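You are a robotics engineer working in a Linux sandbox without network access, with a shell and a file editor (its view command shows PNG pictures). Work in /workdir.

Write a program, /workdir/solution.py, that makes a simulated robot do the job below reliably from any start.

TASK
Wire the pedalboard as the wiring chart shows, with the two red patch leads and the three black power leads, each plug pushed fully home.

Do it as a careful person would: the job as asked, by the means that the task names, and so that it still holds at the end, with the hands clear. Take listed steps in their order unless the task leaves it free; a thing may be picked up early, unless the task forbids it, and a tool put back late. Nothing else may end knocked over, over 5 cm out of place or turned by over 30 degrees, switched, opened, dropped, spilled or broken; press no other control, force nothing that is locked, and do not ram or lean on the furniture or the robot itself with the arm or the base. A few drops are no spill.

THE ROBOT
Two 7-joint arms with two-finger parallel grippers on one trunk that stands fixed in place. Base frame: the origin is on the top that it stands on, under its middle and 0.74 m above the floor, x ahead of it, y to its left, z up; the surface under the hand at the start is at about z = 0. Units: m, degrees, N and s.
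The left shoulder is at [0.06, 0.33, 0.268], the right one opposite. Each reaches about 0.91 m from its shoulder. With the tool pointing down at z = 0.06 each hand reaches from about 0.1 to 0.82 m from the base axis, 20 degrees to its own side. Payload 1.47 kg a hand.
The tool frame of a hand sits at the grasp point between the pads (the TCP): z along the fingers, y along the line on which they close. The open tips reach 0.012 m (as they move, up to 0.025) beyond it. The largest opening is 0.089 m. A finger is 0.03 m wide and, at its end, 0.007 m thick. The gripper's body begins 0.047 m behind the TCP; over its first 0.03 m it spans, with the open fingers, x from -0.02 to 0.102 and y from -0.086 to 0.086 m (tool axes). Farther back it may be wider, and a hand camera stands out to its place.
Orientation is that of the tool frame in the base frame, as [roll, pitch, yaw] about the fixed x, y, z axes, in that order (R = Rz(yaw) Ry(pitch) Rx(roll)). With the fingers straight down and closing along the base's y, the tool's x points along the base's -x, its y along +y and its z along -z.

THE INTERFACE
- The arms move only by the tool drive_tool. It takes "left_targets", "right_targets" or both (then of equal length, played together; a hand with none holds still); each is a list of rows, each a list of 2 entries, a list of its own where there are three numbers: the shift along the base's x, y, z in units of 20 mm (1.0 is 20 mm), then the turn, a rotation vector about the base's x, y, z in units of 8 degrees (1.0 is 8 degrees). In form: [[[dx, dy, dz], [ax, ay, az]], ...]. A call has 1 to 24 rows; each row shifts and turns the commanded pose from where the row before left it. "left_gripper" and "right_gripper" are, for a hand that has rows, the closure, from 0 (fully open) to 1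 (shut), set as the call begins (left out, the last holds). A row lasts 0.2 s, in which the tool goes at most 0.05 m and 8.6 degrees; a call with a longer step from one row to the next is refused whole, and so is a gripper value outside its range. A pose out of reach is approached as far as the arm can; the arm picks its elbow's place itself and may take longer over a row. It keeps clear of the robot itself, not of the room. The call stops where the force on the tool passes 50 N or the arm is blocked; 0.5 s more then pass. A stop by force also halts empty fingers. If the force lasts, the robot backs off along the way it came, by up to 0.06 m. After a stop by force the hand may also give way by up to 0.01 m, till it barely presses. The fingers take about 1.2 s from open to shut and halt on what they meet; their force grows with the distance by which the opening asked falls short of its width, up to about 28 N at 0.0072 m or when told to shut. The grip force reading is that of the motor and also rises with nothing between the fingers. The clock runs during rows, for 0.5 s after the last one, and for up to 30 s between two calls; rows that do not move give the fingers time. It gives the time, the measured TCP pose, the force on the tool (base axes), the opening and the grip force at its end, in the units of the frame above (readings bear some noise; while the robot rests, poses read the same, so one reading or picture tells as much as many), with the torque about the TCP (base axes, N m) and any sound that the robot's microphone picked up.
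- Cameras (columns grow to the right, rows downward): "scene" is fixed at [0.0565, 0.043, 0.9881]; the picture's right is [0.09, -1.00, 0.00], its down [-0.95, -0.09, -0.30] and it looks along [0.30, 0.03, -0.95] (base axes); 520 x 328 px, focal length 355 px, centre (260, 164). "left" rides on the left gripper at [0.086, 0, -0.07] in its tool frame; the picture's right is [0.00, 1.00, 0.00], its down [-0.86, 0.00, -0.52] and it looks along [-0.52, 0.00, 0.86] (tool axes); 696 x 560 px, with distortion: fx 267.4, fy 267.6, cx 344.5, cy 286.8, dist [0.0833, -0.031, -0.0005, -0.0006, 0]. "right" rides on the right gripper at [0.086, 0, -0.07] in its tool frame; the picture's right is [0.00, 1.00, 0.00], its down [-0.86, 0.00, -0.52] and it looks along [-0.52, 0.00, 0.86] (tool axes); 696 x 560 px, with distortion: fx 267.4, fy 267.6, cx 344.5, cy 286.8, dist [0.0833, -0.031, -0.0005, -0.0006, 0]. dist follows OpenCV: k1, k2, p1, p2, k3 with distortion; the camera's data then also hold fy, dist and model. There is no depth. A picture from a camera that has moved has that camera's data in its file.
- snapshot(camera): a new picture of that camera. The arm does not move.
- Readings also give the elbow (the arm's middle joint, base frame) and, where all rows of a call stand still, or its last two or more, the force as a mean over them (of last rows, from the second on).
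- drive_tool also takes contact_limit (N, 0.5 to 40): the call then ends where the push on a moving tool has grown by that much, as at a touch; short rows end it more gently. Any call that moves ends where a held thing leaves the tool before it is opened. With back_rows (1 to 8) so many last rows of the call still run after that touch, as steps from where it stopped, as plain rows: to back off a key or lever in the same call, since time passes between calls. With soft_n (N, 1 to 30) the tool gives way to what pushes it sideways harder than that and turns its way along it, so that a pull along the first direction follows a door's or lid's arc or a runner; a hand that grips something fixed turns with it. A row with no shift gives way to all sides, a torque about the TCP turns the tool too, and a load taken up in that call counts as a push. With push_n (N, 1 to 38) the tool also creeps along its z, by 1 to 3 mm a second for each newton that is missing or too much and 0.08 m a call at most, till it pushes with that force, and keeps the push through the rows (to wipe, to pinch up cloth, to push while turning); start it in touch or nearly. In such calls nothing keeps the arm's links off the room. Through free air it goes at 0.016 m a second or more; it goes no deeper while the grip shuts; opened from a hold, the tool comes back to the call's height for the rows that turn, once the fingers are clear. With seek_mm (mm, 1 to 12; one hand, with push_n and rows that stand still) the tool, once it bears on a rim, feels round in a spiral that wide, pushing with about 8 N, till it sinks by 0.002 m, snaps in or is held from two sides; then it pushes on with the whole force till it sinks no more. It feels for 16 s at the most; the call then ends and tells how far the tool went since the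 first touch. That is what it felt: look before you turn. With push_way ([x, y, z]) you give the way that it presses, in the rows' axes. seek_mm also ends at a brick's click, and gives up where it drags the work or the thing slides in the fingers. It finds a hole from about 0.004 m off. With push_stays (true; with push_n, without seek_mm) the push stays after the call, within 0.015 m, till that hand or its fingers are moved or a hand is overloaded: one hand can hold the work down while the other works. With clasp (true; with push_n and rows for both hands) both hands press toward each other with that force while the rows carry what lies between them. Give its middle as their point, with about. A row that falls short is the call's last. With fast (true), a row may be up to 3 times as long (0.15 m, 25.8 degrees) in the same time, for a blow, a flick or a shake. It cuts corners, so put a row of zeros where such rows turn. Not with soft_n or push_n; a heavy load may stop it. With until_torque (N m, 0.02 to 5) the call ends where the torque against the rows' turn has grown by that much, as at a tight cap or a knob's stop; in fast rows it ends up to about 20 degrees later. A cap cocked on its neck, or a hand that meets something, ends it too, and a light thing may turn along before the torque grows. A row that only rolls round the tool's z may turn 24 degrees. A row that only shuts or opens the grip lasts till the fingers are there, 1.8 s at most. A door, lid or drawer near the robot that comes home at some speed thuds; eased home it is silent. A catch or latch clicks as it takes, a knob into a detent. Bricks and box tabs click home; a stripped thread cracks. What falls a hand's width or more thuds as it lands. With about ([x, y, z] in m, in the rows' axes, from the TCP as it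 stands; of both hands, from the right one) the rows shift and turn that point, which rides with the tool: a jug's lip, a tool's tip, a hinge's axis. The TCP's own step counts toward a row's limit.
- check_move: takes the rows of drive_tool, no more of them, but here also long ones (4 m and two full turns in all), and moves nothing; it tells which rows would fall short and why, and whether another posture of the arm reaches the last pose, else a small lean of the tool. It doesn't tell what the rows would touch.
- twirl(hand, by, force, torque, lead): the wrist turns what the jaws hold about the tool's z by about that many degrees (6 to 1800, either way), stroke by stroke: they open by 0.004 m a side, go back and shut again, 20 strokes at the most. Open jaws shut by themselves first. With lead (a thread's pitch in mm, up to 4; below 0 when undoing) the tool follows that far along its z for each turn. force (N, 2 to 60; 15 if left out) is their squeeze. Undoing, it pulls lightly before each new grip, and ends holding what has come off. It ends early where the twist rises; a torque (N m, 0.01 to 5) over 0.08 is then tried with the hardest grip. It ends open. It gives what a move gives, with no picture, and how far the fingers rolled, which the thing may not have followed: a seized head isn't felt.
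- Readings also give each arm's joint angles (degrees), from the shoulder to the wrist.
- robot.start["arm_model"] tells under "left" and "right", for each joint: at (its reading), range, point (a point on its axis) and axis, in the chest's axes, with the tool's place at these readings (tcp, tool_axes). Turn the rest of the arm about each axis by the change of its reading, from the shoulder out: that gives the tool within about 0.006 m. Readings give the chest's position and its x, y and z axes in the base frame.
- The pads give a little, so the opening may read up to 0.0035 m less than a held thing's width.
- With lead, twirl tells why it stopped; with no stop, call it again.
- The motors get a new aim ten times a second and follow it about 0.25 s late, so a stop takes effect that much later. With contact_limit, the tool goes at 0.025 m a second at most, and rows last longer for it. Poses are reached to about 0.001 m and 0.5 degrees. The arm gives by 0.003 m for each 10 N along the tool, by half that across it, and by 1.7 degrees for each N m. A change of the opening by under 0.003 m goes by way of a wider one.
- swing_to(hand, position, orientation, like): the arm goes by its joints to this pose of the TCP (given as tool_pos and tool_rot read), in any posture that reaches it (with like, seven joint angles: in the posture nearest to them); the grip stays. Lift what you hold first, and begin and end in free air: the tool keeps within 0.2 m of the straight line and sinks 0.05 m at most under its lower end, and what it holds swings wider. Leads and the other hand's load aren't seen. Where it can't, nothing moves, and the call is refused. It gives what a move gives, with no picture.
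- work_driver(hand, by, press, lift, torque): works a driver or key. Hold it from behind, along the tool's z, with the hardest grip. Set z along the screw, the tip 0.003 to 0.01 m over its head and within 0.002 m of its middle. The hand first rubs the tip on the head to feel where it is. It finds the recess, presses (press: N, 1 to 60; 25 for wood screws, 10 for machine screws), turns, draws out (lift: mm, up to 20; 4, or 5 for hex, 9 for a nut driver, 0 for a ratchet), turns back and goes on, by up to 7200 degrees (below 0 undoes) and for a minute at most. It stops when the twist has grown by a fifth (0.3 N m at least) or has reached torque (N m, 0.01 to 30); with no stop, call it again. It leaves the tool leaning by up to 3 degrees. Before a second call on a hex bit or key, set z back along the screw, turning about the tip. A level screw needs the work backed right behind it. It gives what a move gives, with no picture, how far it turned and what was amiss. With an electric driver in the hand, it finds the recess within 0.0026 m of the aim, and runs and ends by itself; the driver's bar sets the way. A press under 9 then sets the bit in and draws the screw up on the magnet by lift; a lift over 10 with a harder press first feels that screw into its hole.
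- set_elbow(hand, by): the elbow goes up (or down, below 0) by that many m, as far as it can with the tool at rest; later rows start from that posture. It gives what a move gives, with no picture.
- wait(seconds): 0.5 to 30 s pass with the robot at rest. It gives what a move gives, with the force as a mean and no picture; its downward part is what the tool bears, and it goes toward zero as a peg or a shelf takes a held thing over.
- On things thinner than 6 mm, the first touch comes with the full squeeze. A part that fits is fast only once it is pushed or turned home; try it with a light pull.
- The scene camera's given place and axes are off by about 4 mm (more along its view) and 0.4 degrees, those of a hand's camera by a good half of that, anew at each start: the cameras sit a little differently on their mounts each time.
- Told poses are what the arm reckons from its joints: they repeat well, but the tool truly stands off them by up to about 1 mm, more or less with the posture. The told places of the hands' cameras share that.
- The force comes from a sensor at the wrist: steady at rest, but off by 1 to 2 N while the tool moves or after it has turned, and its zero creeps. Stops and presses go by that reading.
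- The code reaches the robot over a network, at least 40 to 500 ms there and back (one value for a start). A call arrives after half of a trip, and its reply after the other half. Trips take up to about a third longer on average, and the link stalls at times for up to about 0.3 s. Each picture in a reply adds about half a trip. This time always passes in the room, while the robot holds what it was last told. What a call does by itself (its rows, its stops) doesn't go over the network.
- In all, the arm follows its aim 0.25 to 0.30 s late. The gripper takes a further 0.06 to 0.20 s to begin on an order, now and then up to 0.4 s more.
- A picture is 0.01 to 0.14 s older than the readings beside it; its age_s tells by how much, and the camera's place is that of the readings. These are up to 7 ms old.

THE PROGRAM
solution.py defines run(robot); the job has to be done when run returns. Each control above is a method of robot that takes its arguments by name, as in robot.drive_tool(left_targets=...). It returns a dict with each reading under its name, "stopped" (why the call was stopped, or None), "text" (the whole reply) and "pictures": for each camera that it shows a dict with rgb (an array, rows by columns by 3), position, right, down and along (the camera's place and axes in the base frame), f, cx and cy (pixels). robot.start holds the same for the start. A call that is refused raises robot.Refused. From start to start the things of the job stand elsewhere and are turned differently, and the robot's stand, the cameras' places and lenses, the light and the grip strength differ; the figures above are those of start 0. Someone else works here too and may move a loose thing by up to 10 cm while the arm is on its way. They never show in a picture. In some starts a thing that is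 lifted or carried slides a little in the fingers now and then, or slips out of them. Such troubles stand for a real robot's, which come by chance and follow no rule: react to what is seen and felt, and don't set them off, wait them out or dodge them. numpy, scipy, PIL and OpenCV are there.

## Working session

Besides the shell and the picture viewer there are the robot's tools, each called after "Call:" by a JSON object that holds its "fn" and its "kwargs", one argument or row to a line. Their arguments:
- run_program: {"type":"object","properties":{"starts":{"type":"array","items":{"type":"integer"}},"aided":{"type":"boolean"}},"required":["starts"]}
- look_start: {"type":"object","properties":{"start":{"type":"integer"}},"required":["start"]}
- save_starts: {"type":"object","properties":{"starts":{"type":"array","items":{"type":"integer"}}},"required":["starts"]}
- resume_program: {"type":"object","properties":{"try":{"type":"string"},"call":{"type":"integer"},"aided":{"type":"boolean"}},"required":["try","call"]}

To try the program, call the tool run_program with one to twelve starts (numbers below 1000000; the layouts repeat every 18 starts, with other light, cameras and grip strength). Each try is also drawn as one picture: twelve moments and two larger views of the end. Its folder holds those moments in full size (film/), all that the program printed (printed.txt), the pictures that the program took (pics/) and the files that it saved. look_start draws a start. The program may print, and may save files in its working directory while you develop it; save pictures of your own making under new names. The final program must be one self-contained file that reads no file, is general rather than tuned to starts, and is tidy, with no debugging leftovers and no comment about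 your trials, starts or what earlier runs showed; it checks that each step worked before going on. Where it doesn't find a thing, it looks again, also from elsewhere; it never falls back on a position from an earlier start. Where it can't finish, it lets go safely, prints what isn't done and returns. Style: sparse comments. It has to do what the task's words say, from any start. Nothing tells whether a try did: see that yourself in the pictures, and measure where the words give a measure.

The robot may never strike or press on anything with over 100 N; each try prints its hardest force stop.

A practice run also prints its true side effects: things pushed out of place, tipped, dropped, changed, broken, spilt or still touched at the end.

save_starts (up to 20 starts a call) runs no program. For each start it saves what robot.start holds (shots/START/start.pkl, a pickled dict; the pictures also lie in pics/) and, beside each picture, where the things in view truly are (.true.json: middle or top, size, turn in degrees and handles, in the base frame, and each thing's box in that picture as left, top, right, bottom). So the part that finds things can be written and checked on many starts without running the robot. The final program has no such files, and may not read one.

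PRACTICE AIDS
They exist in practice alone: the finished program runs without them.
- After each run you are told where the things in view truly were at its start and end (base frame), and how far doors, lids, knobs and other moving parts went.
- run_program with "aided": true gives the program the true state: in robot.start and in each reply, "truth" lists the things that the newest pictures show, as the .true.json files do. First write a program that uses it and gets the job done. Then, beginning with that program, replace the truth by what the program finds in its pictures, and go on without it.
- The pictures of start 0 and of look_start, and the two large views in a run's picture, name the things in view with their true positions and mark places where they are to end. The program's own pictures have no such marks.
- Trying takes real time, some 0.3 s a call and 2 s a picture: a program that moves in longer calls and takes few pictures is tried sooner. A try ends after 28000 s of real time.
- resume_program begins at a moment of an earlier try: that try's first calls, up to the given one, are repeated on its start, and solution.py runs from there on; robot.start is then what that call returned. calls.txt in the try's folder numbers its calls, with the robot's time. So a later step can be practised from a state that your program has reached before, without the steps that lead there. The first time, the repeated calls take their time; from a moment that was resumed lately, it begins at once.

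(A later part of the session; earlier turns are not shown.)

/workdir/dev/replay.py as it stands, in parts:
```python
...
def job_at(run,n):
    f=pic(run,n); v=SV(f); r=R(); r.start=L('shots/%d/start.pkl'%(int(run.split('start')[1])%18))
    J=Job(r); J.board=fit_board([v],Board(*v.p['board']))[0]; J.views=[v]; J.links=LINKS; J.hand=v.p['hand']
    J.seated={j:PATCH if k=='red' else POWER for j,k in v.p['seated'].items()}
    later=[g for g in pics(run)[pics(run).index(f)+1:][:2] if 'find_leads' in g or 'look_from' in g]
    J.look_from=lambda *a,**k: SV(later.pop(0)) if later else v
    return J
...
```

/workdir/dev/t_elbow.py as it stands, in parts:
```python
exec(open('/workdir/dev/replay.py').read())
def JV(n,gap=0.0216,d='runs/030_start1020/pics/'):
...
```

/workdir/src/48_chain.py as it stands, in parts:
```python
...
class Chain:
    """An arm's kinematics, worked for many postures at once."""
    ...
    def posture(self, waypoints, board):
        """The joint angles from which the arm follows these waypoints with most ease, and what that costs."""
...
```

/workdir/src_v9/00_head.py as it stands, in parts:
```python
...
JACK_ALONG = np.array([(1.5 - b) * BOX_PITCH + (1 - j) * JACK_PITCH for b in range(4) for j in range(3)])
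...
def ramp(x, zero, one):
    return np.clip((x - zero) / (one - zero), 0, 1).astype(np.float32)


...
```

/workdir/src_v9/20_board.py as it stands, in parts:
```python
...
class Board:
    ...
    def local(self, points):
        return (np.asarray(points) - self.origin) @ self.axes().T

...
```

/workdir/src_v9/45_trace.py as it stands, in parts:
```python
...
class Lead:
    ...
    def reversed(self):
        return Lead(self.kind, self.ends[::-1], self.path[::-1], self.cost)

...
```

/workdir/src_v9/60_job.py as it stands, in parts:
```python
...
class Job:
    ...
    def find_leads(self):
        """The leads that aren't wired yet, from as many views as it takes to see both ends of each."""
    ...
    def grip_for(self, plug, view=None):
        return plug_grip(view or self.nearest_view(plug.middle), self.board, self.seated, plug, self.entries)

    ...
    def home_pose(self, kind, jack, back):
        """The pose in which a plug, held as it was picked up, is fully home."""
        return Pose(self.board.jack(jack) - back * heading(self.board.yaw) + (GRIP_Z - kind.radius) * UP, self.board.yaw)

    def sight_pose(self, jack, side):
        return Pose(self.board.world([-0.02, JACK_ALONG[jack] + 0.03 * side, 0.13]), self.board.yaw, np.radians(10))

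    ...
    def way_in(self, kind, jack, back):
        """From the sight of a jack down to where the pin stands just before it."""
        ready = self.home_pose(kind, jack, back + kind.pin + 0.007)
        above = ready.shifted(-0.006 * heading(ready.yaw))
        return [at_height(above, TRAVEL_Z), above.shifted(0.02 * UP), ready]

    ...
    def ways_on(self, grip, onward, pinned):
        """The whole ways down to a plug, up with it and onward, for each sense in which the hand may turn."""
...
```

View /workdir/runs/035_start1056/film.png

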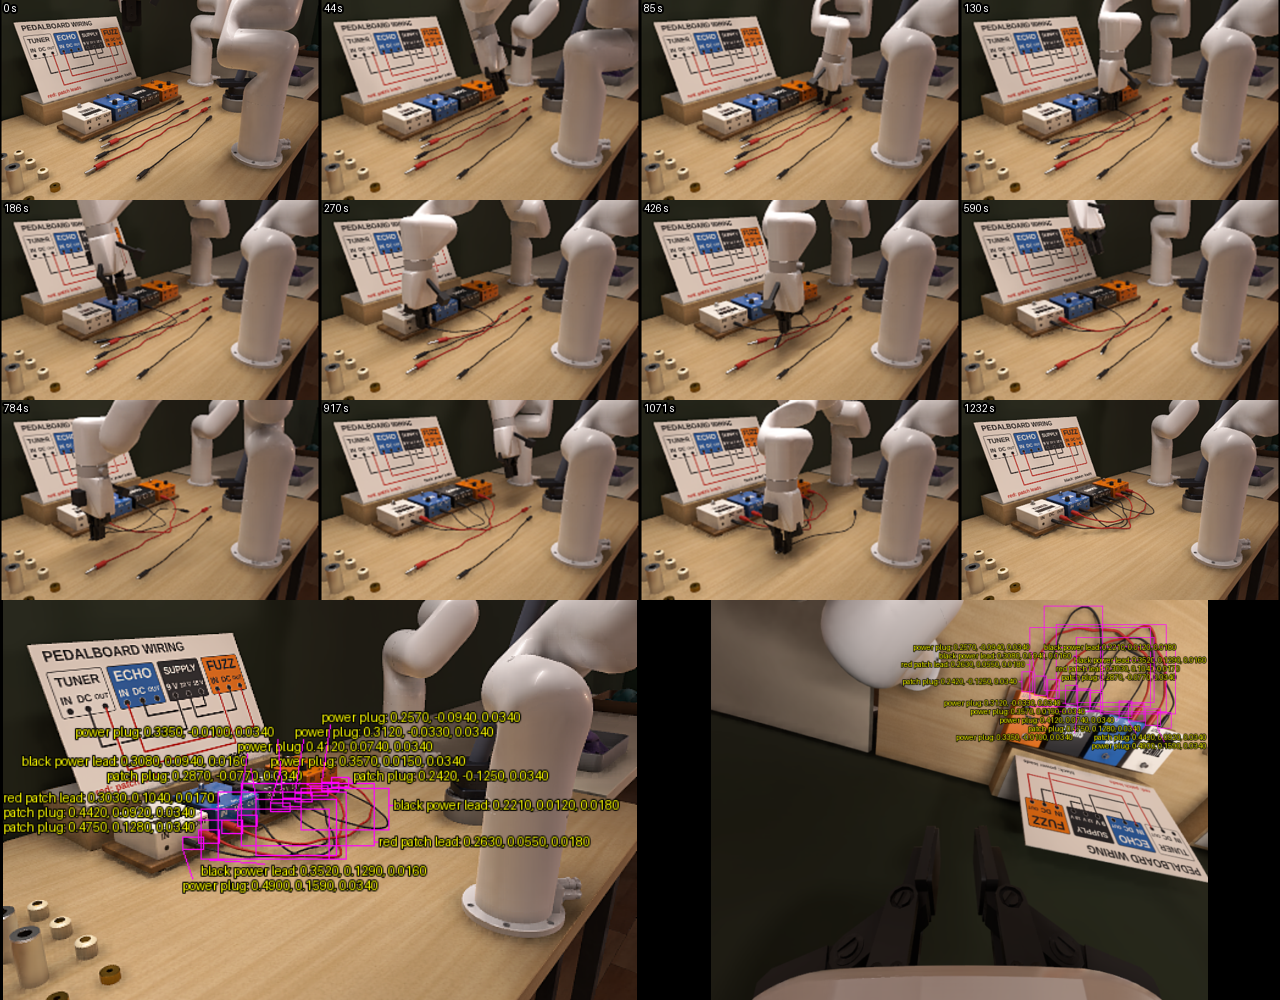

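```bash
cd /workdir && echo 102; grep "^MOVE\|SETBACK\|^draw out\|^lay out" runs/022_start102/log.txt | cut -c1-120; grep -n "^options\|^MOVE\|^hover\|overview" runs/035_start1074/log.txt | cut -c1-200 | head -90
```

```text
102
MOVE black 6 [ -33. -191.]
SETBACK the right hand didn't get there: stopped in row 6 (right hand): the force on the tool changed by as much as was 
MOVE black 6 [ -47. -190.]
MOVE black 1 [-28. 215.]
MOVE black 1 [-28. 215.]
draw out [-131.   12.   26.] 90 centred 0 back 0.208 risk 1.46 to [-75. -45.  26.] 90
MOVE black 1 [-39. 205.]
MOVE black 1 [-39. 205.]
draw out [-97.  97.  26.] 70 centred 0 back 0.1 risk 1.14 to [ -99. -103.   26.] 36
MOVE black 1 [-51.  38.]
MOVE black 4 [-115.   47.]
SETBACK the lead caught or slipped: stopped in row 8 (right hand): the force on the tool changed by as much as was asked
MOVE red 2 [-90. 181.]
MOVE red 9 [ -82. -249.]
MOVE black 8 [-113. -202.]
MOVE black 4 [-181.  118.]
MOVE red 3 [-175.  269.]
MOVE red 11 [-159. -197.]
MOVE red 3 [-171.  174.]
MOVE black 7 [-272.  230.]
MOVE black 10 [-219. -137.]
MOVE black 7 [-227.   99.]
36:   [32] 52.4s overview~ r [350.2, 62.7, 240.1] [-179.8, -25.1, 135.4] J[36,4,7,113,27,67,-104] F[-0.1, -0.3, 0.6] g22.0 
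37:   [33] snapshot right overview
45:MOVE black 6 [ -33. -191.]
46:options [(np.float64(0.51), 'right', [71, -20, 2, 148, -16, 60, 36], 89)]
49:hover [-0.7 -1.4  0. ] 0.5 1.0 back 0.019 open 0.022 entry 0 roll 16 risk 0.34 tilt 0.0
50:options [(np.float64(0.52), 'right', [71, -21, 2, 149, -16, 60, 36], 89)]
60:   [44] 72.9s overview r [185.6, -41.0, 159.4] [170.6, 0.0, 46.4] J[65,-22,6,150,-7,56,29] F[0.1, 0.0, 0.0] g22.0 
61:   [45] 76.3s overview~ r [351.1, 59.7, 240.6] [179.9, -25.0, 135.6] J[46,3,-3,114,28,67,-105] F[0.1, 0.8, 0.4] g22.0 
62:   [46] snapshot right overview
70:MOVE black 6 [ -35. -191.]
71:options [(np.float64(0.64), 'right', [72, -22, 2, 150, -15, 61, 37], 90)]
74:hover [-0.6 -1.5  0. ] 1.0 1.0 back 0.019 open 0.022 entry 10 roll 16 risk 0.79 tilt 0.0
75:options [(np.float64(0.65), 'right', [72, -22, 2, 150, -15, 60, 36], 89)]
85:   [57] 97.7s overview r [185.5, -41.7, 158.8] [171.4, -0.3, 47.0] J[65,-23,6,151,-7,55,28] F[0.3, 0.1, 0.2] g21.6 
86:   [58] 101.1s overview~ r [350.7, 59.7, 240.0] [-179.8, -24.9, 135.5] J[44,3,-2,114,27,67,-105] F[0.0, 0.7, 0.6] g21.6 
87:   [59] snapshot right overview
95:MOVE black 6 [ -39. -191.]
96:options [(np.float64(0.61), 'right', [71, -27, 2, 154, -10, 59, 33], 90)]
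99:hover [-0.4 -1.6  0. ] 1.4 1.0 back 0.019 open 0.022 entry 20 roll 11 risk 1.13 tilt 0.0
100:options [(np.float64(0.56), 'right', [71, -27, 2, 153, -11, 58, 31], 89)]
155:   [96] 166.6s overview r [330.9, 47.9, 160.1] [179.8, -2.3, 135.8] J[51,3,3,125,3,51,-84] F[0.0, -0.3, -0.1] g21.6 
156:   [97] 167.9s overview~ r [351.0, 60.6, 240.1] [179.9, -24.9, 135.3] J[43,3,-1,114,27,67,-104] F[0.3, 0.4, 0.5] g21.6 
157:   [98] snapshot right overview
163:MOVE black 1 [-30. 215.]
164:options []
165:MOVE black 1 [-30. 215.]
166:options [(np.float64(0.54), 'left', [39, -37, 0, 161, 0, 56, -99], 0), (np.float64(0.64), 'left', [39, -37, 0, 161, 0, 56, 81], 0), (np.float64(0.01), 'right', [67, 16, 0, 109, 0, 56, -155], 0), (
169:options [(np.float64(0.54), 'left', [39, -37, 0, 161, 0, 56, -99], 0), (np.float64(0.64), 'left', [39, -37, 0, 161, 0, 56, 81], 0), (np.float64(0.01), 'right', [67, 16, 0, 109, 0, 56, -155], 0), (
182:   [112] 202.0s overview r [268.3, 78.6, 160.0] [179.9, 0.0, -138.1] J[59,3,4,126,0,52,-159] F[0.0, -0.1, -0.2] g22.3 
183:   [113] 203.9s overview~ r [351.1, 59.6, 240.1] [-179.8, -24.9, 135.4] J[47,3,-5,114,27,67,-105] F[-0.1, -0.3, -0.2] g22.3 
184:   [114] snapshot right overview
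190:MOVE black 1 [-52. 156.]
191:options []
192:MOVE black 1 [-52. 156.]
193:options [(np.float64(0.61), 'left', [47, -20, -15, 148, -6, 51, -101], 34), (np.float64(0.71), 'left', [47, -20, -15, 148, -6, 51, 79], 34), (np.float64(0.72), 'right', [15, 30, 52, 101, -26, 62, 
197:options [(np.float64(0.31), 'left', [47, -20, -15, 148, -6, 51, -101], 34), (np.float64(0.41), 'left', [47, -20, -15, 148, -6, 51, 79], 34), (np.float64(1.02), 'right', [15, 30, 52, 101, -26, 62, 
213:   [132] 245.2s overview~ r [350.9, 59.7, 239.8] [-179.8, -24.9, 135.5] J[36,3,7,114,27,67,-104] F[-0.2, -0.3, 0.0] g22.3 
214:   [133] snapshot right overview
220:MOVE black 1 [-171.  -30.]
221:options [(np.float64(2.34), 'left', [-96, 54, 148, 165, -28, 67, -53], -96), (np.float64(0.65), 'right', [56, 11, 17, 116, -4, 54, -156], -96)]
224:hover [-0.7  0.8  0. ] 0.4 1.0 back 0.019 open 0.022 entry 0 roll 0 risk 0.0 tilt 0.0
225:options [(np.float64(2.34), 'left', [-97, 55, 148, 165, -28, 68, -53], -97), (np.float64(0.65), 'right', [56, 11, 17, 116, -4, 54, -157], -97)]
273:   [165] 298.0s overview r [477.5, 181.1, 159.9] [179.8, -0.1, 135.6] J[50,42,2,68,-1,70,-84] F[0.2, 0.2, 0.0] g21.6 
274:   [166] 299.7s overview~ r [350.2, 59.9, 240.6] [-180.0, -24.9, 135.5] J[40,3,3,114,27,67,-104] F[0.5, 0.9, 0.7] g21.6 
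275:   [167] snapshot right overview
280:   [172] 306.4s overview~ r [358.1, 56.8, 240.6] [-179.9, -25.0, 133.6] J[44,3,-2,114,28,67,-104] F[-0.2, 0.4, 0.6] g21.6 
281:   [173] snapshot right overview
288:MOVE black 8 [-105. -131.]
289:options []
292:MOVE black 4 [-118.  240.]
293:options [(np.float64(1.59), 'left', [102, -5, -95, 127, -13, 63, -119], -93)]
297:hover [-0.1  4.1  0. ] 0.0 0.98 back 0.019 open 0.022 entry 30 roll 11 risk 0.76 tilt 0.4
298:options [(np.float64(1.29), 'left', [110, -4, -105, 126, -12, 62, -121], -93)]
341:   [205] 368.9s overview~ r [357.6, 59.6, 240.1] [-179.8, -25.1, 133.6] J[37,4,5,113,27,66,-103] F[0.4, 0.2, 0.6] g21.6 
342:   [206] snapshot right overview
347:MOVE black 8 [-109. -134.]
348:options [(np.float64(0.53), 'left', [58, -28, 0, 155, 0, 53, 106], -34), (np.float64(0.63), 'left', [58, -28, 0, 155, 0, 53, -74], -34), (np.float64(0.21), 'right', [68, -2, 0, 131, 0, 51, 20], -3
351:options [(np.float64(0.53), 'left', [58, -28, 0, 155, 0, 53, 106], -34), (np.float64(0.63), 'left', [58, -28, 0, 155, 0, 53, -74], -34), (np.float64(0.21), 'right', [68, -2, 0, 131, 0, 51, 20], -3
363:   [219] 393.6s overview r [220.7, 92.5, 160.4] [180.0, 0.0, 13.8] J[68,1,1,127,0,52,55] F[-0.1, 0.1, 0.0] g22.0 
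364:   [220] 397.5s overview~ r [357.6, 56.8, 240.0] [-179.7, -25.1, 133.6] J[49,3,-7,114,28,67,-104] F[-0.1, 1.0, 0.4] g22.0 
365:   [221] snapshot right overview
370:MOVE black 8 [-145. -128.]
371:options [(np.float64(2.04), 'left', [31, -48, 37, 162, 31, 57, 82], 94), (np.float64(1.04), 'right', [77, -2, 0, 130, -6, 55, 40], 94)]
374:hover [-1.7 -1.1  0. ] 0.5 1.0 back 0.019 open 0.022 entry 0 roll 6 risk 0.13 tilt 0.0
375:options [(np.float64(2.06), 'left', [25, -52, 43, 162, 38, 60, 78], 93), (np.float64(1.06), 'right', [77, -2, 0, 131, -6, 55, 40], 93)]
422:   [253] 448.0s overview r [290.3, -1.0, 160.1] [-179.9, 0.0, 133.6] J[52,-8,2,137,0,50,-79] F[0.0, 0.1, 0.0] g21.6 
423:   [254] 449.3s overview~ r [358.0, 56.7, 240.3] [-180.0, -25.0, 133.4] J[47,3,-5,114,28,66,-104] F[0.1, 0.1, 0.4] g21.6 
424:   [255] snapshot right overview
430:MOVE red 3 [-85. 182.]
431:options [(np.float64(0.59), 'right', [50, 52, 14, 52, -11, 77, -160], -86)]
434:hover [-0.7 -0.2  0. ] -0.4 0.96 back 0.019 open 0.025 entry 0 roll 0 risk 0.0 tilt 0.0
435:options [(np.float64(2.37), 'left', [68, -19, -52, 141, -18, 53, -111], -86), (np.float64(0.58), 'right', [49, 47, 14, 61, -11, 74, -158], -86)]
489:   [290] 499.6s overview r [420.0, 121.6, 159.7] [179.8, -0.3, 134.3] J[49,24,3,97,-1,59,-82] F[-0.1, 0.0, -0.9] g20.5 
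490:   [291] 500.9s overview~ r [357.6, 54.5, 239.8] [179.8, -24.6, 134.3] J[36,3,5,114,27,66,-104] F[0.1, 0.4, -0.1] g21.6 
491:   [292] snapshot right overview
495:MOVE red 11 [ -98. -285.]
496:options [(np.float64(2.01), 'right', [50, -48, 32, 162, 26, 63, 17], 91)]
499:hover [2.2 1.4 0. ] -1.5 0.97 back 0.019 open 0.025 entry 0 roll 0 risk 0.0 tilt 0.0
500:options [(np.float64(1.95), 'right', [53, -46, 29, 162, 23, 62, 21], 92)]
554:   [327] 553.4s overview r [211.4, -88.8, 159.6] [180.0, -0.1, 134.0] J[52,-33,6,158,4,54,-80] F[0.0, 0.2, 0.1] g22.3 
555:   [328] 555.3s overview~ r [359.1, 54.6, 240.3] [-180.0, -24.8, 134.6] J[41,3,0,114,27,67,-105] F[0.1, 0.3, 0.4] g22.3 
556:   [329] snapshot right overview
561:MOVE red 2 [-135.  215.]
562:options []
565:MOVE red 9 [-144. -253.]
566:options []
569:MOVE red 2 [-135.  215.]
570:options [(np.float64(0.53), 'left', [12, -22, 0, 150, 0, 51, -124], 34), (np.float64(0.63), 'left', [12, -22, 0, 150, 0, 51, 56], 34), (np.float64(0.35), 'right', [61, 46, 0, 61, 0, 73, 17], 34)]
573:options [(np.float64(0.53), 'left', [12, -22, 0, 150, 0, 51, -124], 34), (np.float64(0.63), 'left', [12, -22, 0, 150, 0, 51, 56], 34), (np.float64(0.35), 'right', [61, 46, 0, 61, 0, 73, 17], 34)]
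585:   [342] 581.6s overview r [339.1, 240.6, 160.0] [180.0, -0.1, 77.9] J[57,36,10,78,-6,66,-10] F[-0.1, -0.2, 0.0] g22.3 
```

```bash
cd /workdir && cat > dev/t_bar.py <<'E'
exec(open('/workdir/dev/replay.py').read())
import re
def note(*a): pass
RULE=[None]
def disc(self,joints,places,board):
    margins=np.minimum(joints-self.low,self.high-joints)
    margin=np.minimum(margins.min(axis=-1),joints[...,5]-0.05)
    elbow,wrist=places[...,3,:],places[...,6,:]
    arm,upper=wrist-self.shoulder,elbow-self.shoulder
    aside=np.cross(arm,upper)[...,2]/np.linalg.norm(arm[...,:2],axis=-1)
    trunk=np.min([np.linalg.norm((elbow+share*(wrist-elbow))[...,:2],axis=-1) for share in (0,0.35,0.7,1)],axis=0)
    cost=ramp(margin,0.25,0.05)+3*abs(aside)+0.2*abs(joints[...,2])+ramp(trunk,0.17,0.11)
    barred=(margin<0.05)|(abs(aside)>0.22)|(trunk<0.11)
    barred|=board.local(np.stack([elbow,wrist]))[...,0].max(axis=0)>0.16
    near=board.local(self.shoulder)[0]>-0.1
    if RULE[0]=='all': barred|=(margin<0.17)&near
    elif RULE[0]: barred|=(margins[...,3]<RULE[0])&near
    return cost+10*barred
Chain._discomfort=disc
for run in sys.argv[1:]:
    lines=open(run+'/log.txt').read().split('\n'); n=None
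    for i,l in enumerate(lines):
        m=re.search(r'\[(\d+)\] snapshot \w+ overview',l)
        if m: n=int(m.group(1))
        m=re.match(r'MOVE (\w+) (\d+) \[\s*([-\d.]+)\s+([-\d.]+)\]',l)
        if m and lines[i+1].startswith('options []'):
            J=job_at(run,n); J.find_leads(); jack=int(m.group(2)); at=np.array([float(m.group(3)),float(m.group(4))])/1000
            ws=[w for ld in J.leads for w in (ld,ld.reversed()) if w.ends[0] is not None and w.ends[1] is not None]
            lead=min(ws,key=lambda w:np.linalg.norm(J.board.local(w.ends[0].middle)[:2]-at)); kind=lead.kind
            side=1 if J.board.local(lead.ends[1].middle)[1]>JACK_ALONG[jack] else -1
            onward=[J.sight_pose(jack,side),*J.way_in(kind,jack,0.024),J.home_pose(kind,jack,0.01)]
            g=J.grip_for(lead.ends[0]); out=[]
            if not g.poses: print(l,'no grip'); continue
            for rule in (None,'all',0.17,0.12):
                RULE[0]=rule
                out.append(min((J.arms.chains['right'].posture(w,J.board)[1] for w in J.ways_on(g,onward,False)),default=99))
            RULE[0]=0.17; g0=replace(g,tilt=0.0)
            out.append(min((J.arms.chains['right'].posture(w,J.board)[1] for w in J.ways_on(g0,onward,False)),default=99))
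            print(run[-4:],l,'tilt',g.tilt,'old/all/j4.17/j4.12/j4.17 flat',np.round(out,1))
E
for s in 1020 1038 1056 1074; do python dev/t_bar.py runs/035_start$s > /tmp/bar$s.txt 2>&1 & done; wait; cat /tmp/bar*.txt
```

```text
1020 MOVE black 1 [-29. 229.] tilt 0.0 old/all/j4.17/j4.12/j4.17 flat [10.1 10.1 10.1 10.1 10.1]
1020 MOVE black 8 [-106. -134.] tilt 0.4 old/all/j4.17/j4.12/j4.17 flat [ 1.3 10.2  1.3  1.3  0. ]
1020 MOVE black 4 [-122.  237.] tilt 0.0 old/all/j4.17/j4.12/j4.17 flat [10.6 20.6 10.6 10.6 10.6]
1020 MOVE black 4 [-132.  212.] tilt 0.0 old/all/j4.17/j4.12/j4.17 flat [10.1 10.1 10.1 10.1 10.1]
1020 MOVE red 3 [-169.  281.] tilt 0.0 old/all/j4.17/j4.12/j4.17 flat [10.4 10.4 10.4 10.4 10.4]
1020 MOVE black 7 [-266.  233.] tilt 0.0 old/all/j4.17/j4.12/j4.17 flat [10.3 10.3 10.3 10.3 10.3]
1038 MOVE black 1 [-30. 209.] tilt 0.0 old/all/j4.17/j4.12/j4.17 flat [10.1 10.1 10.1 10.1 10.1]
1038 MOVE black 8 [-105. -132.] tilt 0.4 old/all/j4.17/j4.12/j4.17 flat [10.2 10.2 10.2 10.2  0.5]
1038 MOVE red 2 [-135.  214.] tilt 0.0 old/all/j4.17/j4.12/j4.17 flat [10.1 10.1 10.1 10.1 10.1]
1038 MOVE red 9 [-139. -250.] tilt 0.0 old/all/j4.17/j4.12/j4.17 flat [11. 11. 11. 11. 11.]
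1038 MOVE red 9 [-136. -319.] tilt 0.0 old/all/j4.17/j4.12/j4.17 flat [11.6 11.6 11.6 11.6 11.6]
1038 MOVE black 7 [-266.  230.] tilt 0.0 old/all/j4.17/j4.12/j4.17 flat [10.4 10.4 10.4 10.4 10.4]
1056 MOVE black 1 [-29. 216.] tilt 0.0 old/all/j4.17/j4.12/j4.17 flat [10. 10. 10. 10. 10.]
1056 MOVE black 1 [-45. 200.] tilt 0.0 old/all/j4.17/j4.12/j4.17 flat [10. 10. 10. 10. 10.]
1056 MOVE black 1 [-29. 173.] tilt 0.4 old/all/j4.17/j4.12/j4.17 flat [10. 10. 10. 10. 10.]
1056 MOVE black 4 [-121.  239.] tilt 0.0 old/all/j4.17/j4.12/j4.17 flat [10.1 10.1 10.1 10.1 10.1]
1056 MOVE black 8 [-110. -128.] tilt 0.4 old/all/j4.17/j4.12/j4.17 flat [10.3 10.8 10.3 10.3  0.6]
1056 MOVE red 3 [-175.  282.] tilt 0.0 old/all/j4.17/j4.12/j4.17 flat [10.3 10.3 10.3 10.3 10.3]
1056 MOVE black 7 [-274.  244.] tilt 0.0 old/all/j4.17/j4.12/j4.17 flat [10.1 10.1 10.1 10.1 10.1]
1056 MOVE black 10 [-234. -192.] tilt 0.4 old/all/j4.17/j4.12/j4.17 flat [21.1 21.1 21.1 21.1 11. ]
1074 MOVE black 1 [-30. 215.] tilt 0.0 old/all/j4.17/j4.12/j4.17 flat [10. 10. 10. 10. 10.]
1074 MOVE black 1 [-52. 156.] tilt 0.4 old/all/j4.17/j4.12/j4.17 flat [10.1 10.1 10.1 10.1  0.1]
1074 MOVE black 8 [-105. -131.] tilt 0.4 old/all/j4.17/j4.12/j4.17 flat [10.2 10.2 10.2 10.2  0.5]
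1074 MOVE red 2 [-135.  215.] tilt 0.0 old/all/j4.17/j4.12/j4.17 flat [10.1 10.1 10.1 10.1 10.1]
1074 MOVE red 9 [-144. -253.] tilt 0.0 old/all/j4.17/j4.12/j4.17 flat [11. 11. 11. 11. 11.]
1074 MOVE red 9 [-123. -289.] tilt 0.0 old/all/j4.17/j4.12/j4.17 flat [11.5 11.6 11.6 11.5 11.6]
1074 MOVE red 2 [-179.  171.] tilt 0.0 old/all/j4.17/j4.12/j4.17 flat [ 0.8 10.8  0.8  0.8  0.8]
1074 MOVE red 9 [ -99. -148.] tilt 0.4 old/all/j4.17/j4.12/j4.17 flat [ 0.9 10.7  0.9  0.9  0.1]
1074 MOVE red 9 [ -91. -134.] tilt 0.4 old/all/j4.17/j4.12/j4.17 flat [ 0.9 10.8  0.9  0.9  0. ]
1074 MOVE red 2 [-196.  321.] tilt 0.0 old/all/j4.17/j4.12/j4.17 flat [21. 21. 21. 21. 21.]
1074 MOVE red 2 [-202.  337.] tilt 0.0 old/all/j4.17/j4.12/j4.17 flat [11.  21.  11.1 11.1 11.1]
1074 MOVE red 2 [-183.  253.] tilt 0.0 old/all/j4.17/j4.12/j4.17 flat [10.8 20.8 10.8 10.8 10.8]
1074 MOVE red 2 [-128.  229.] tilt 0.0 old/all/j4.17/j4.12/j4.17 flat [10. 10. 10. 10. 10.]
1074 MOVE black 10 [-218. -173.] tilt 0.0 old/all/j4.17/j4.12/j4.17 flat [11. 11. 11. 11. 11.]
```

```bash
cd /workdir && for s in 1020 1038 1056 1074; do grep -c "snapshot . *\w* overview" runs/035_start$s/log.txt; done; sed -n 45,60p runs/035_start1074/log.txt | cut -c1-260; echo; awk '/MOVE black 1 \[-84/{f=1} f{print; n++} n>75{exit}' runs/035_start1056/log.txt | cut -c1-200
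```

```text
18
18
32
26
MOVE black 6 [ -33. -191.]
options [(np.float64(0.51), 'right', [71, -20, 2, 148, -16, 60, 36], 89)]
   [34] 58.9s look_down~ r [247.9, -104.0, 142.4] [-179.9, -13.0, 137.7] J[45,-27,-3,158,15,52,-105] F[-0.2, -0.5, 0.2] g22.0 
   [35] snapshot right look_closely
hover [-0.7 -1.4  0. ] 0.5 1.0 back 0.019 open 0.022 entry 0 roll 16 risk 0.34 tilt 0.0
options [(np.float64(0.52), 'right', [71, -21, 2, 149, -16, 60, 36], 89)]
   [36] 63.2s pick_up~ r [196.2, -50.4, 159.9] [163.8, 0.0, 46.6] J[68,-21,5,149,-15,60,35] F[0.1, -1.1, -0.5] g22.0 
   [37] check ['right_targets'] 'every row is in reach'
   [38] 64.8s come_down r [195.4, -51.0, 49.8] [164.1, 0.2, 46.5] J[65,-4,6,155,-23,38,44] F[-0.3, -1.2, -0.7] g22.0 
   [39] 66.2s come_down r [195.4, -51.2, 33.6] [164.2, 0.1, 46.5] J[64,-1,6,155,-26,35,46] F[0.1, -0.1, 0.0] g22.0 
   [40] 67.1s come_down r [196.1, -50.7, 30.0] [164.2, 0.1, 46.5] J[64,0,6,155,-26,34,47] F[0.2, 0.2, 0.1] g22.0 
   [41] 69.3s come_down r [186.1, -41.5, 32.8] [170.6, 0.1, 46.3] J[64,-2,6,157,-17,30,38] F[-0.7, -0.8, 1.7] g22.0 stopped in row 8 (right hand): the force on the tool changed by as much as was asked; the commanded pose now lies on the row's line, as far alon
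SETBACK the right hand didn't get there: stopped in row 8 (right hand): the force on the tool changed by as much as was asked; the commanded pose now lies on the row's line, as far along as the tool got
   [42] 70.4s let_go r [186.1, -41.5, 32.8] [170.7, 0.1, 46.3] J[64,-2,6,157,-17,30,38] F[-0.1, -0.1, -0.1] g28.1 
   [43] 71.5s let_go r [185.5, -41.0, 63.1] [170.7, 0.0, 46.3] J[64,-8,6,156,-13,36,35] F[-0.2, -0.1, 0.2] g28.1 
   [44] 72.9s overview r [185.6, -41.0, 159.4] [170.6, 0.0, 46.4] J[65,-22,6,150,-7,56,29] F[0.1, 0.0, 0.0] g22.0 

MOVE black 1 [-84.  14.]
options [(np.float64(0.33), 'right', [61, 25, -1, 94, -5, 71, -117], -44)]
   [125] 231.1s look_down~ r [371.6, 126.1, 142.4] [-179.7, -13.0, -179.9] J[50,27,2,95,10,67,-133] F[2.3, -0.6, 0.7] g22.3 
   [126] snapshot right look_closely
hover [2.8 0.6 0. ] -0.9 1.0 back 0.019 open 0.022 entry 40 roll -11 risk 0.84 tilt 0.4
options [(np.float64(0.33), 'right', [62, 25, -1, 94, -5, 71, -116], -43)]
   [127] 232.9s pick_up~ r [342.1, 130.6, 160.2] [-169.0, 0.1, 179.1] J[61,24,0,94,-6,71,-116] F[2.4, -1.5, 1.0] g22.3 
   [128] check ['right_targets'] 'every row is in reach'
   [129] 234.5s come_down r [340.9, 132.1, 50.2] [-168.9, 0.0, 179.2] J[60,33,1,100,-7,57,-114] F[2.3, -1.2, 1.0] g22.3 
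   [130] 235.9s come_down r [341.0, 131.5, 31.9] [-168.9, 0.0, 179.2] J[60,35,1,100,-7,54,-114] F[0.0, 0.1, 0.3] g22.3 
   [131] 236.8s come_down r [340.8, 131.4, 28.7] [-168.9, 0.0, 179.2] J[60,36,1,100,-7,54,-114] F[0.1, 0.2, 0.3] g22.3 
   [132] 242.3s come_down r [300.3, 147.7, 26.4] [-179.9, -0.2, 178.9] J[58,30,6,113,-4,38,-113] F[0.4, 0.0, -0.5] g22.3 
   [133] 243.8s come_down r [300.3, 147.6, 26.3] [-179.9, -0.2, 178.8] J[58,30,5,113,-4,38,-113] F[0.5, -0.1, -0.4] g10.7 
   [134] 248.1s carry r [275.9, 148.4, 110.2] [179.9, -23.4, 178.7] J[48,27,12,101,16,65,-129] F[-0.1, 0.3, -0.4] g10.7 
   [135] 255.4s carry r [438.9, 172.8, 129.3] [-180.0, 10.1, 135.5] J[62,38,-8,80,-6,64,-77] F[-1.7, -0.6, -0.6] g10.7 
   [136] snapshot right sight_jack
jacks 1 [0, 1, 3, 4, 5, 7] [0.1 0.1 0. ] 0.02
   [137] 260.7s carry r [442.4, 211.5, 55.4] [-179.9, -0.2, 135.6] J[56,49,-2,73,2,58,-82] F[0.0, 0.7, -0.1] g10.7 
push [-25.5  -0.3  -0.3] [0. 0. 0.]
   [138] 261.8s push_home r [445.6, 209.0, 55.4] [-179.9, -0.2, 135.6] J[56,49,-2,73,2,58,-82] F[0.2, 0.7, -0.5] g10.7 
push [-21.4   0.2  -0.3] [ 0.1  0.1 -0.4]
   [139] 262.6s push_home r [448.3, 205.9, 55.1] [-179.9, -0.2, 135.6] J[55,49,-2,73,2,58,-83] F[0.0, 0.8, -0.3] g10.7 
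push [-17.3  -0.2  -0.6] [-0.1  0.1 -0.2]
   [140] 263.5s push_home r [451.2, 202.9, 55.2] [-179.9, -0.2, 135.6] J[55,49,-2,74,2,58,-83] F[0.3, 0.8, -0.1] g10.7 
push [-13.2  -0.3  -0.5] [0.1 0.3 0. ]
   [141] 264.4s push_home r [452.9, 201.6, 54.9] [-179.8, -0.2, 135.6] J[55,49,-2,74,2,58,-83] F[-0.1, 0.5, -0.4] g10.7 
push [-11.1  -0.   -0.8] [ 0.1 -0.2 -0.3]
   [142] 265.2s push_home r [453.8, 200.6, 55.2] [-179.9, -0.2, 135.6] J[55,49,-2,74,2,57,-83] F[-0.3, 0.6, -0.3] g10.7 
push [-9.7 -0.1 -0.5] [-0.1 -0.3 -0.2]
   [143] 266.1s push_home r [455.7, 199.3, 55.1] [-179.9, -0.2, 135.6] J[54,49,-2,74,2,58,-84] F[-0.5, 0.5, -0.2] g10.7 
push [-7.4  0.3 -0.6] [-0.2 -0.5 -0.1]
   [144] 266.9s push_home r [456.6, 197.5, 55.6] [-179.9, -0.2, 135.6] J[54,48,-2,74,2,57,-84] F[0.2, 0.8, -0.4] g10.7 
push [-5.5 -0.4 -0.1] [ 0.1  0.2 -0.3]
   [145] 267.9s push_home r [460.2, 194.6, 55.6] [-179.9, -0.2, 135.6] J[54,48,-2,74,2,57,-84] F[0.0, 0.9, -0.2] g10.7 
push [-0.9  0.  -0.1] [-0.1  0.1 -0.1]
   [146] 268.7s push_home r [461.1, 193.3, 55.0] [-179.9, -0.2, 135.6] J[54,48,-2,74,2,57,-84] F[0.3, 0.9, -0.3] g10.7 
push [ 0.6 -0.3 -0.7] [ 0.1  0.4 -0.2]
   [147] 269.6s push_home r [463.2, 192.3, 55.2] [-179.9, -0.2, 135.6] J[54,48,-2,74,2,57,-84] F[-0.3, 0.6, -0.4] g10.7 
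push [ 2.8  0.5 -0.5] [-0.1 -0.3 -0.3]
   [148] 270.5s push_home r [463.8, 190.1, 55.6] [-179.9, -0.2, 135.6] J[53,48,-2,75,2,57,-84] F[-0.2, 1.0, 0.0] g10.7 
push [ 4.8 -0.7 -0.1] [-0.4  0.1  0.1]
   [149] 271.3s push_home r [464.9, 189.8, 55.8] [-179.9, -0.2, 135.7] J[53,48,-2,75,2,57,-85] F[-1.4, 2.3, -0.3] g10.7 
push [ 5.8 -0.1  0.1] [-2.1  0.2 -0.2]
   [150] 272.2s push_home r [464.8, 189.6, 55.8] [-179.9, -0.2, 135.7] J[53,48,-2,75,2,57,-85] F[-3.2, 3.6, 1.0] g10.7 
push [ 5.8 -0.3  0.1] [-4.3 -0.2  1.1]
   [151] 273.0s push_home r [464.8, 189.6, 55.8] [-179.9, -0.3, 135.8] J[53,48,-2,75,2,57,-85] F[-4.3, 5.4, -0.4] g10.7 
push [ 5.8 -0.3  0.1] [-6.4  0.4 -0.3]
   [152] 273.9s push_home r [464.7, 189.6, 55.8] [-179.9, -0.4, 135.9] J[53,48,-2,75,2,57,-85] F[-4.9, 6.8, -0.7] g10.7 
push [ 5.8 -0.4  0.1] [-7.8  1.  -0.6]
   [153] 274.8s push_home r [464.7, 189.6, 55.8] [-179.9, -0.5, 136.1] J[53,48,-2,75,2,57,-85] F[-5.8, 10.0, -1.3] g10.7 
push [ 5.8 -0.4  0.1] [-10.6   2.6  -1.2]
   [154] 275.6s push_home r [464.7, 189.6, 55.8] [-179.9, -0.5, 136.1] J[53,48,-1,75,2,57,-85] F[-8.6, 9.7, 0.5] g10.7 
push [ 5.8 -0.4  0.1] [-12.4   0.5   0.6]
   [155] 276.5s push_home r [464.7, 189.5, 55.9] [-179.9, -0.5, 136.2] J[53,48,-1,75,2,57,-85] F[-9.1, 11.3, 0.1] g10.7 
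push [ 5.8 -0.5  0.2] [-13.9   1.3   0.2]
   [156] 277.4s push_home r [466.0, 188.6, 56.6] [180.0, -0.6, 136.2] J[53,48,-1,75,2,57,-85] F[-9.5, 11.7, 0.5] g10.7 
push [ 7.4 -0.2  0.9] [-14.5   1.3   0.6]
   [157] 278.2s push_home r [466.9, 188.2, 56.9] [180.0, -0.5, 136.2] J[53,48,-1,75,2,57,-86] F[-11.5, 10.8, 4.8] g10.7 
push [8.3 0.1 1.2] [-15.3  -0.8   4.9]
   [158] 279.1s push_home r [469.4, 185.6, 58.2] [-180.0, -0.6, 136.1] J[52,48,-1,75,2,57,-86] F[-9.3, 11.4, 1.1] g10.7 
push [11.9 -0.   2.5] [-14.1   1.2   1.2]
   [159] 280.0s push_home r [469.4, 185.6, 58.1] [180.0, -0.4, 135.9] J[52,48,-2,75,2,57,-85] F[-4.6, 7.7, 1.1] g10.7 
   [160] 280.8s is_in_hole r [470.4, 186.9, 56.5] [-179.9, -0.3, 135.7] J[52,48,-2,74,2,58,-85] F[-4.0, 3.0, 1.3] g10.7 
   [161] 281.7s is_in_hole r [468.5, 184.9, 56.9] [-179.9, -0.3, 135.8] J[52,48,-2,75,2,57,-85] F[-2.0, 6.3, -0.9] g10.7 
   [162] 282.6s is_in_hole r [468.7, 185.1, 56.7] [-179.8, -0.3, 135.7] J[52,48,-2,75,2,57,-85] F[-5.1, 3.0, 1.5] g10.7 
wiggle [-0.6  3.1 -1.4]
   [163] 284.6s insert r [468.7, 185.1, 56.5] [-179.9, -0.2, 135.6] J[53,48,-2,75,2,57,-85] F[-0.4, 0.7, -0.2] g16.8 
   [164] 285.5s insert r [468.9, 186.1, 56.6] [-179.9, -0.2, 135.6] J[53,48,-2,75,2,57,-85] F[-0.1, 0.8, 0.1] g16.8 
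   [165] 286.8s insert r [468.8, 186.1, 56.5] [-179.9, -0.2, 135.6] J[53,48,-2,75,2,57,-85] F[-0.1, 0.9, 0.0] g0.0 
   [166] 289.6s insert r [442.8, 211.8, 55.1] [-179.9, -0.2, 135.6] J[55,49,-1,73,1,58,-82] F[-0.1, 0.2, -0.2] g0.0 
WITHDRAWN True 11.2 -25.4
   [167] 291.0s let_go r [442.8, 211.8, 55.1] [-179.9, -0.2, 135.6] J[55,49,-1,73,1,58,-82] F[-0.2, 0.1, -0.2] g20.9 
   [168] 292.1s let_go r [442.5, 211.5, 84.6] [-179.9, -0.2, 135.6] J[55,47,-1,72,1,61,-81] F[-0.2, -0.5, -0.1] g20.9 
   [169] 293.8s overview r [442.3, 211.6, 159.9] [179.8, -0.2, 135.7] J[55,43,0,67,0,70,-81] F[0.3, -0.2, 0.3] g22.0 
   [170] 295.6s overview~ r [349.6, 60.7, 240.1] [179.7, -24.9, 135.7] J[41,3,2,114,27,67,-105] F[0.8, 0.5, -0.3] g22.0 
   [171] snapshot right overview
```

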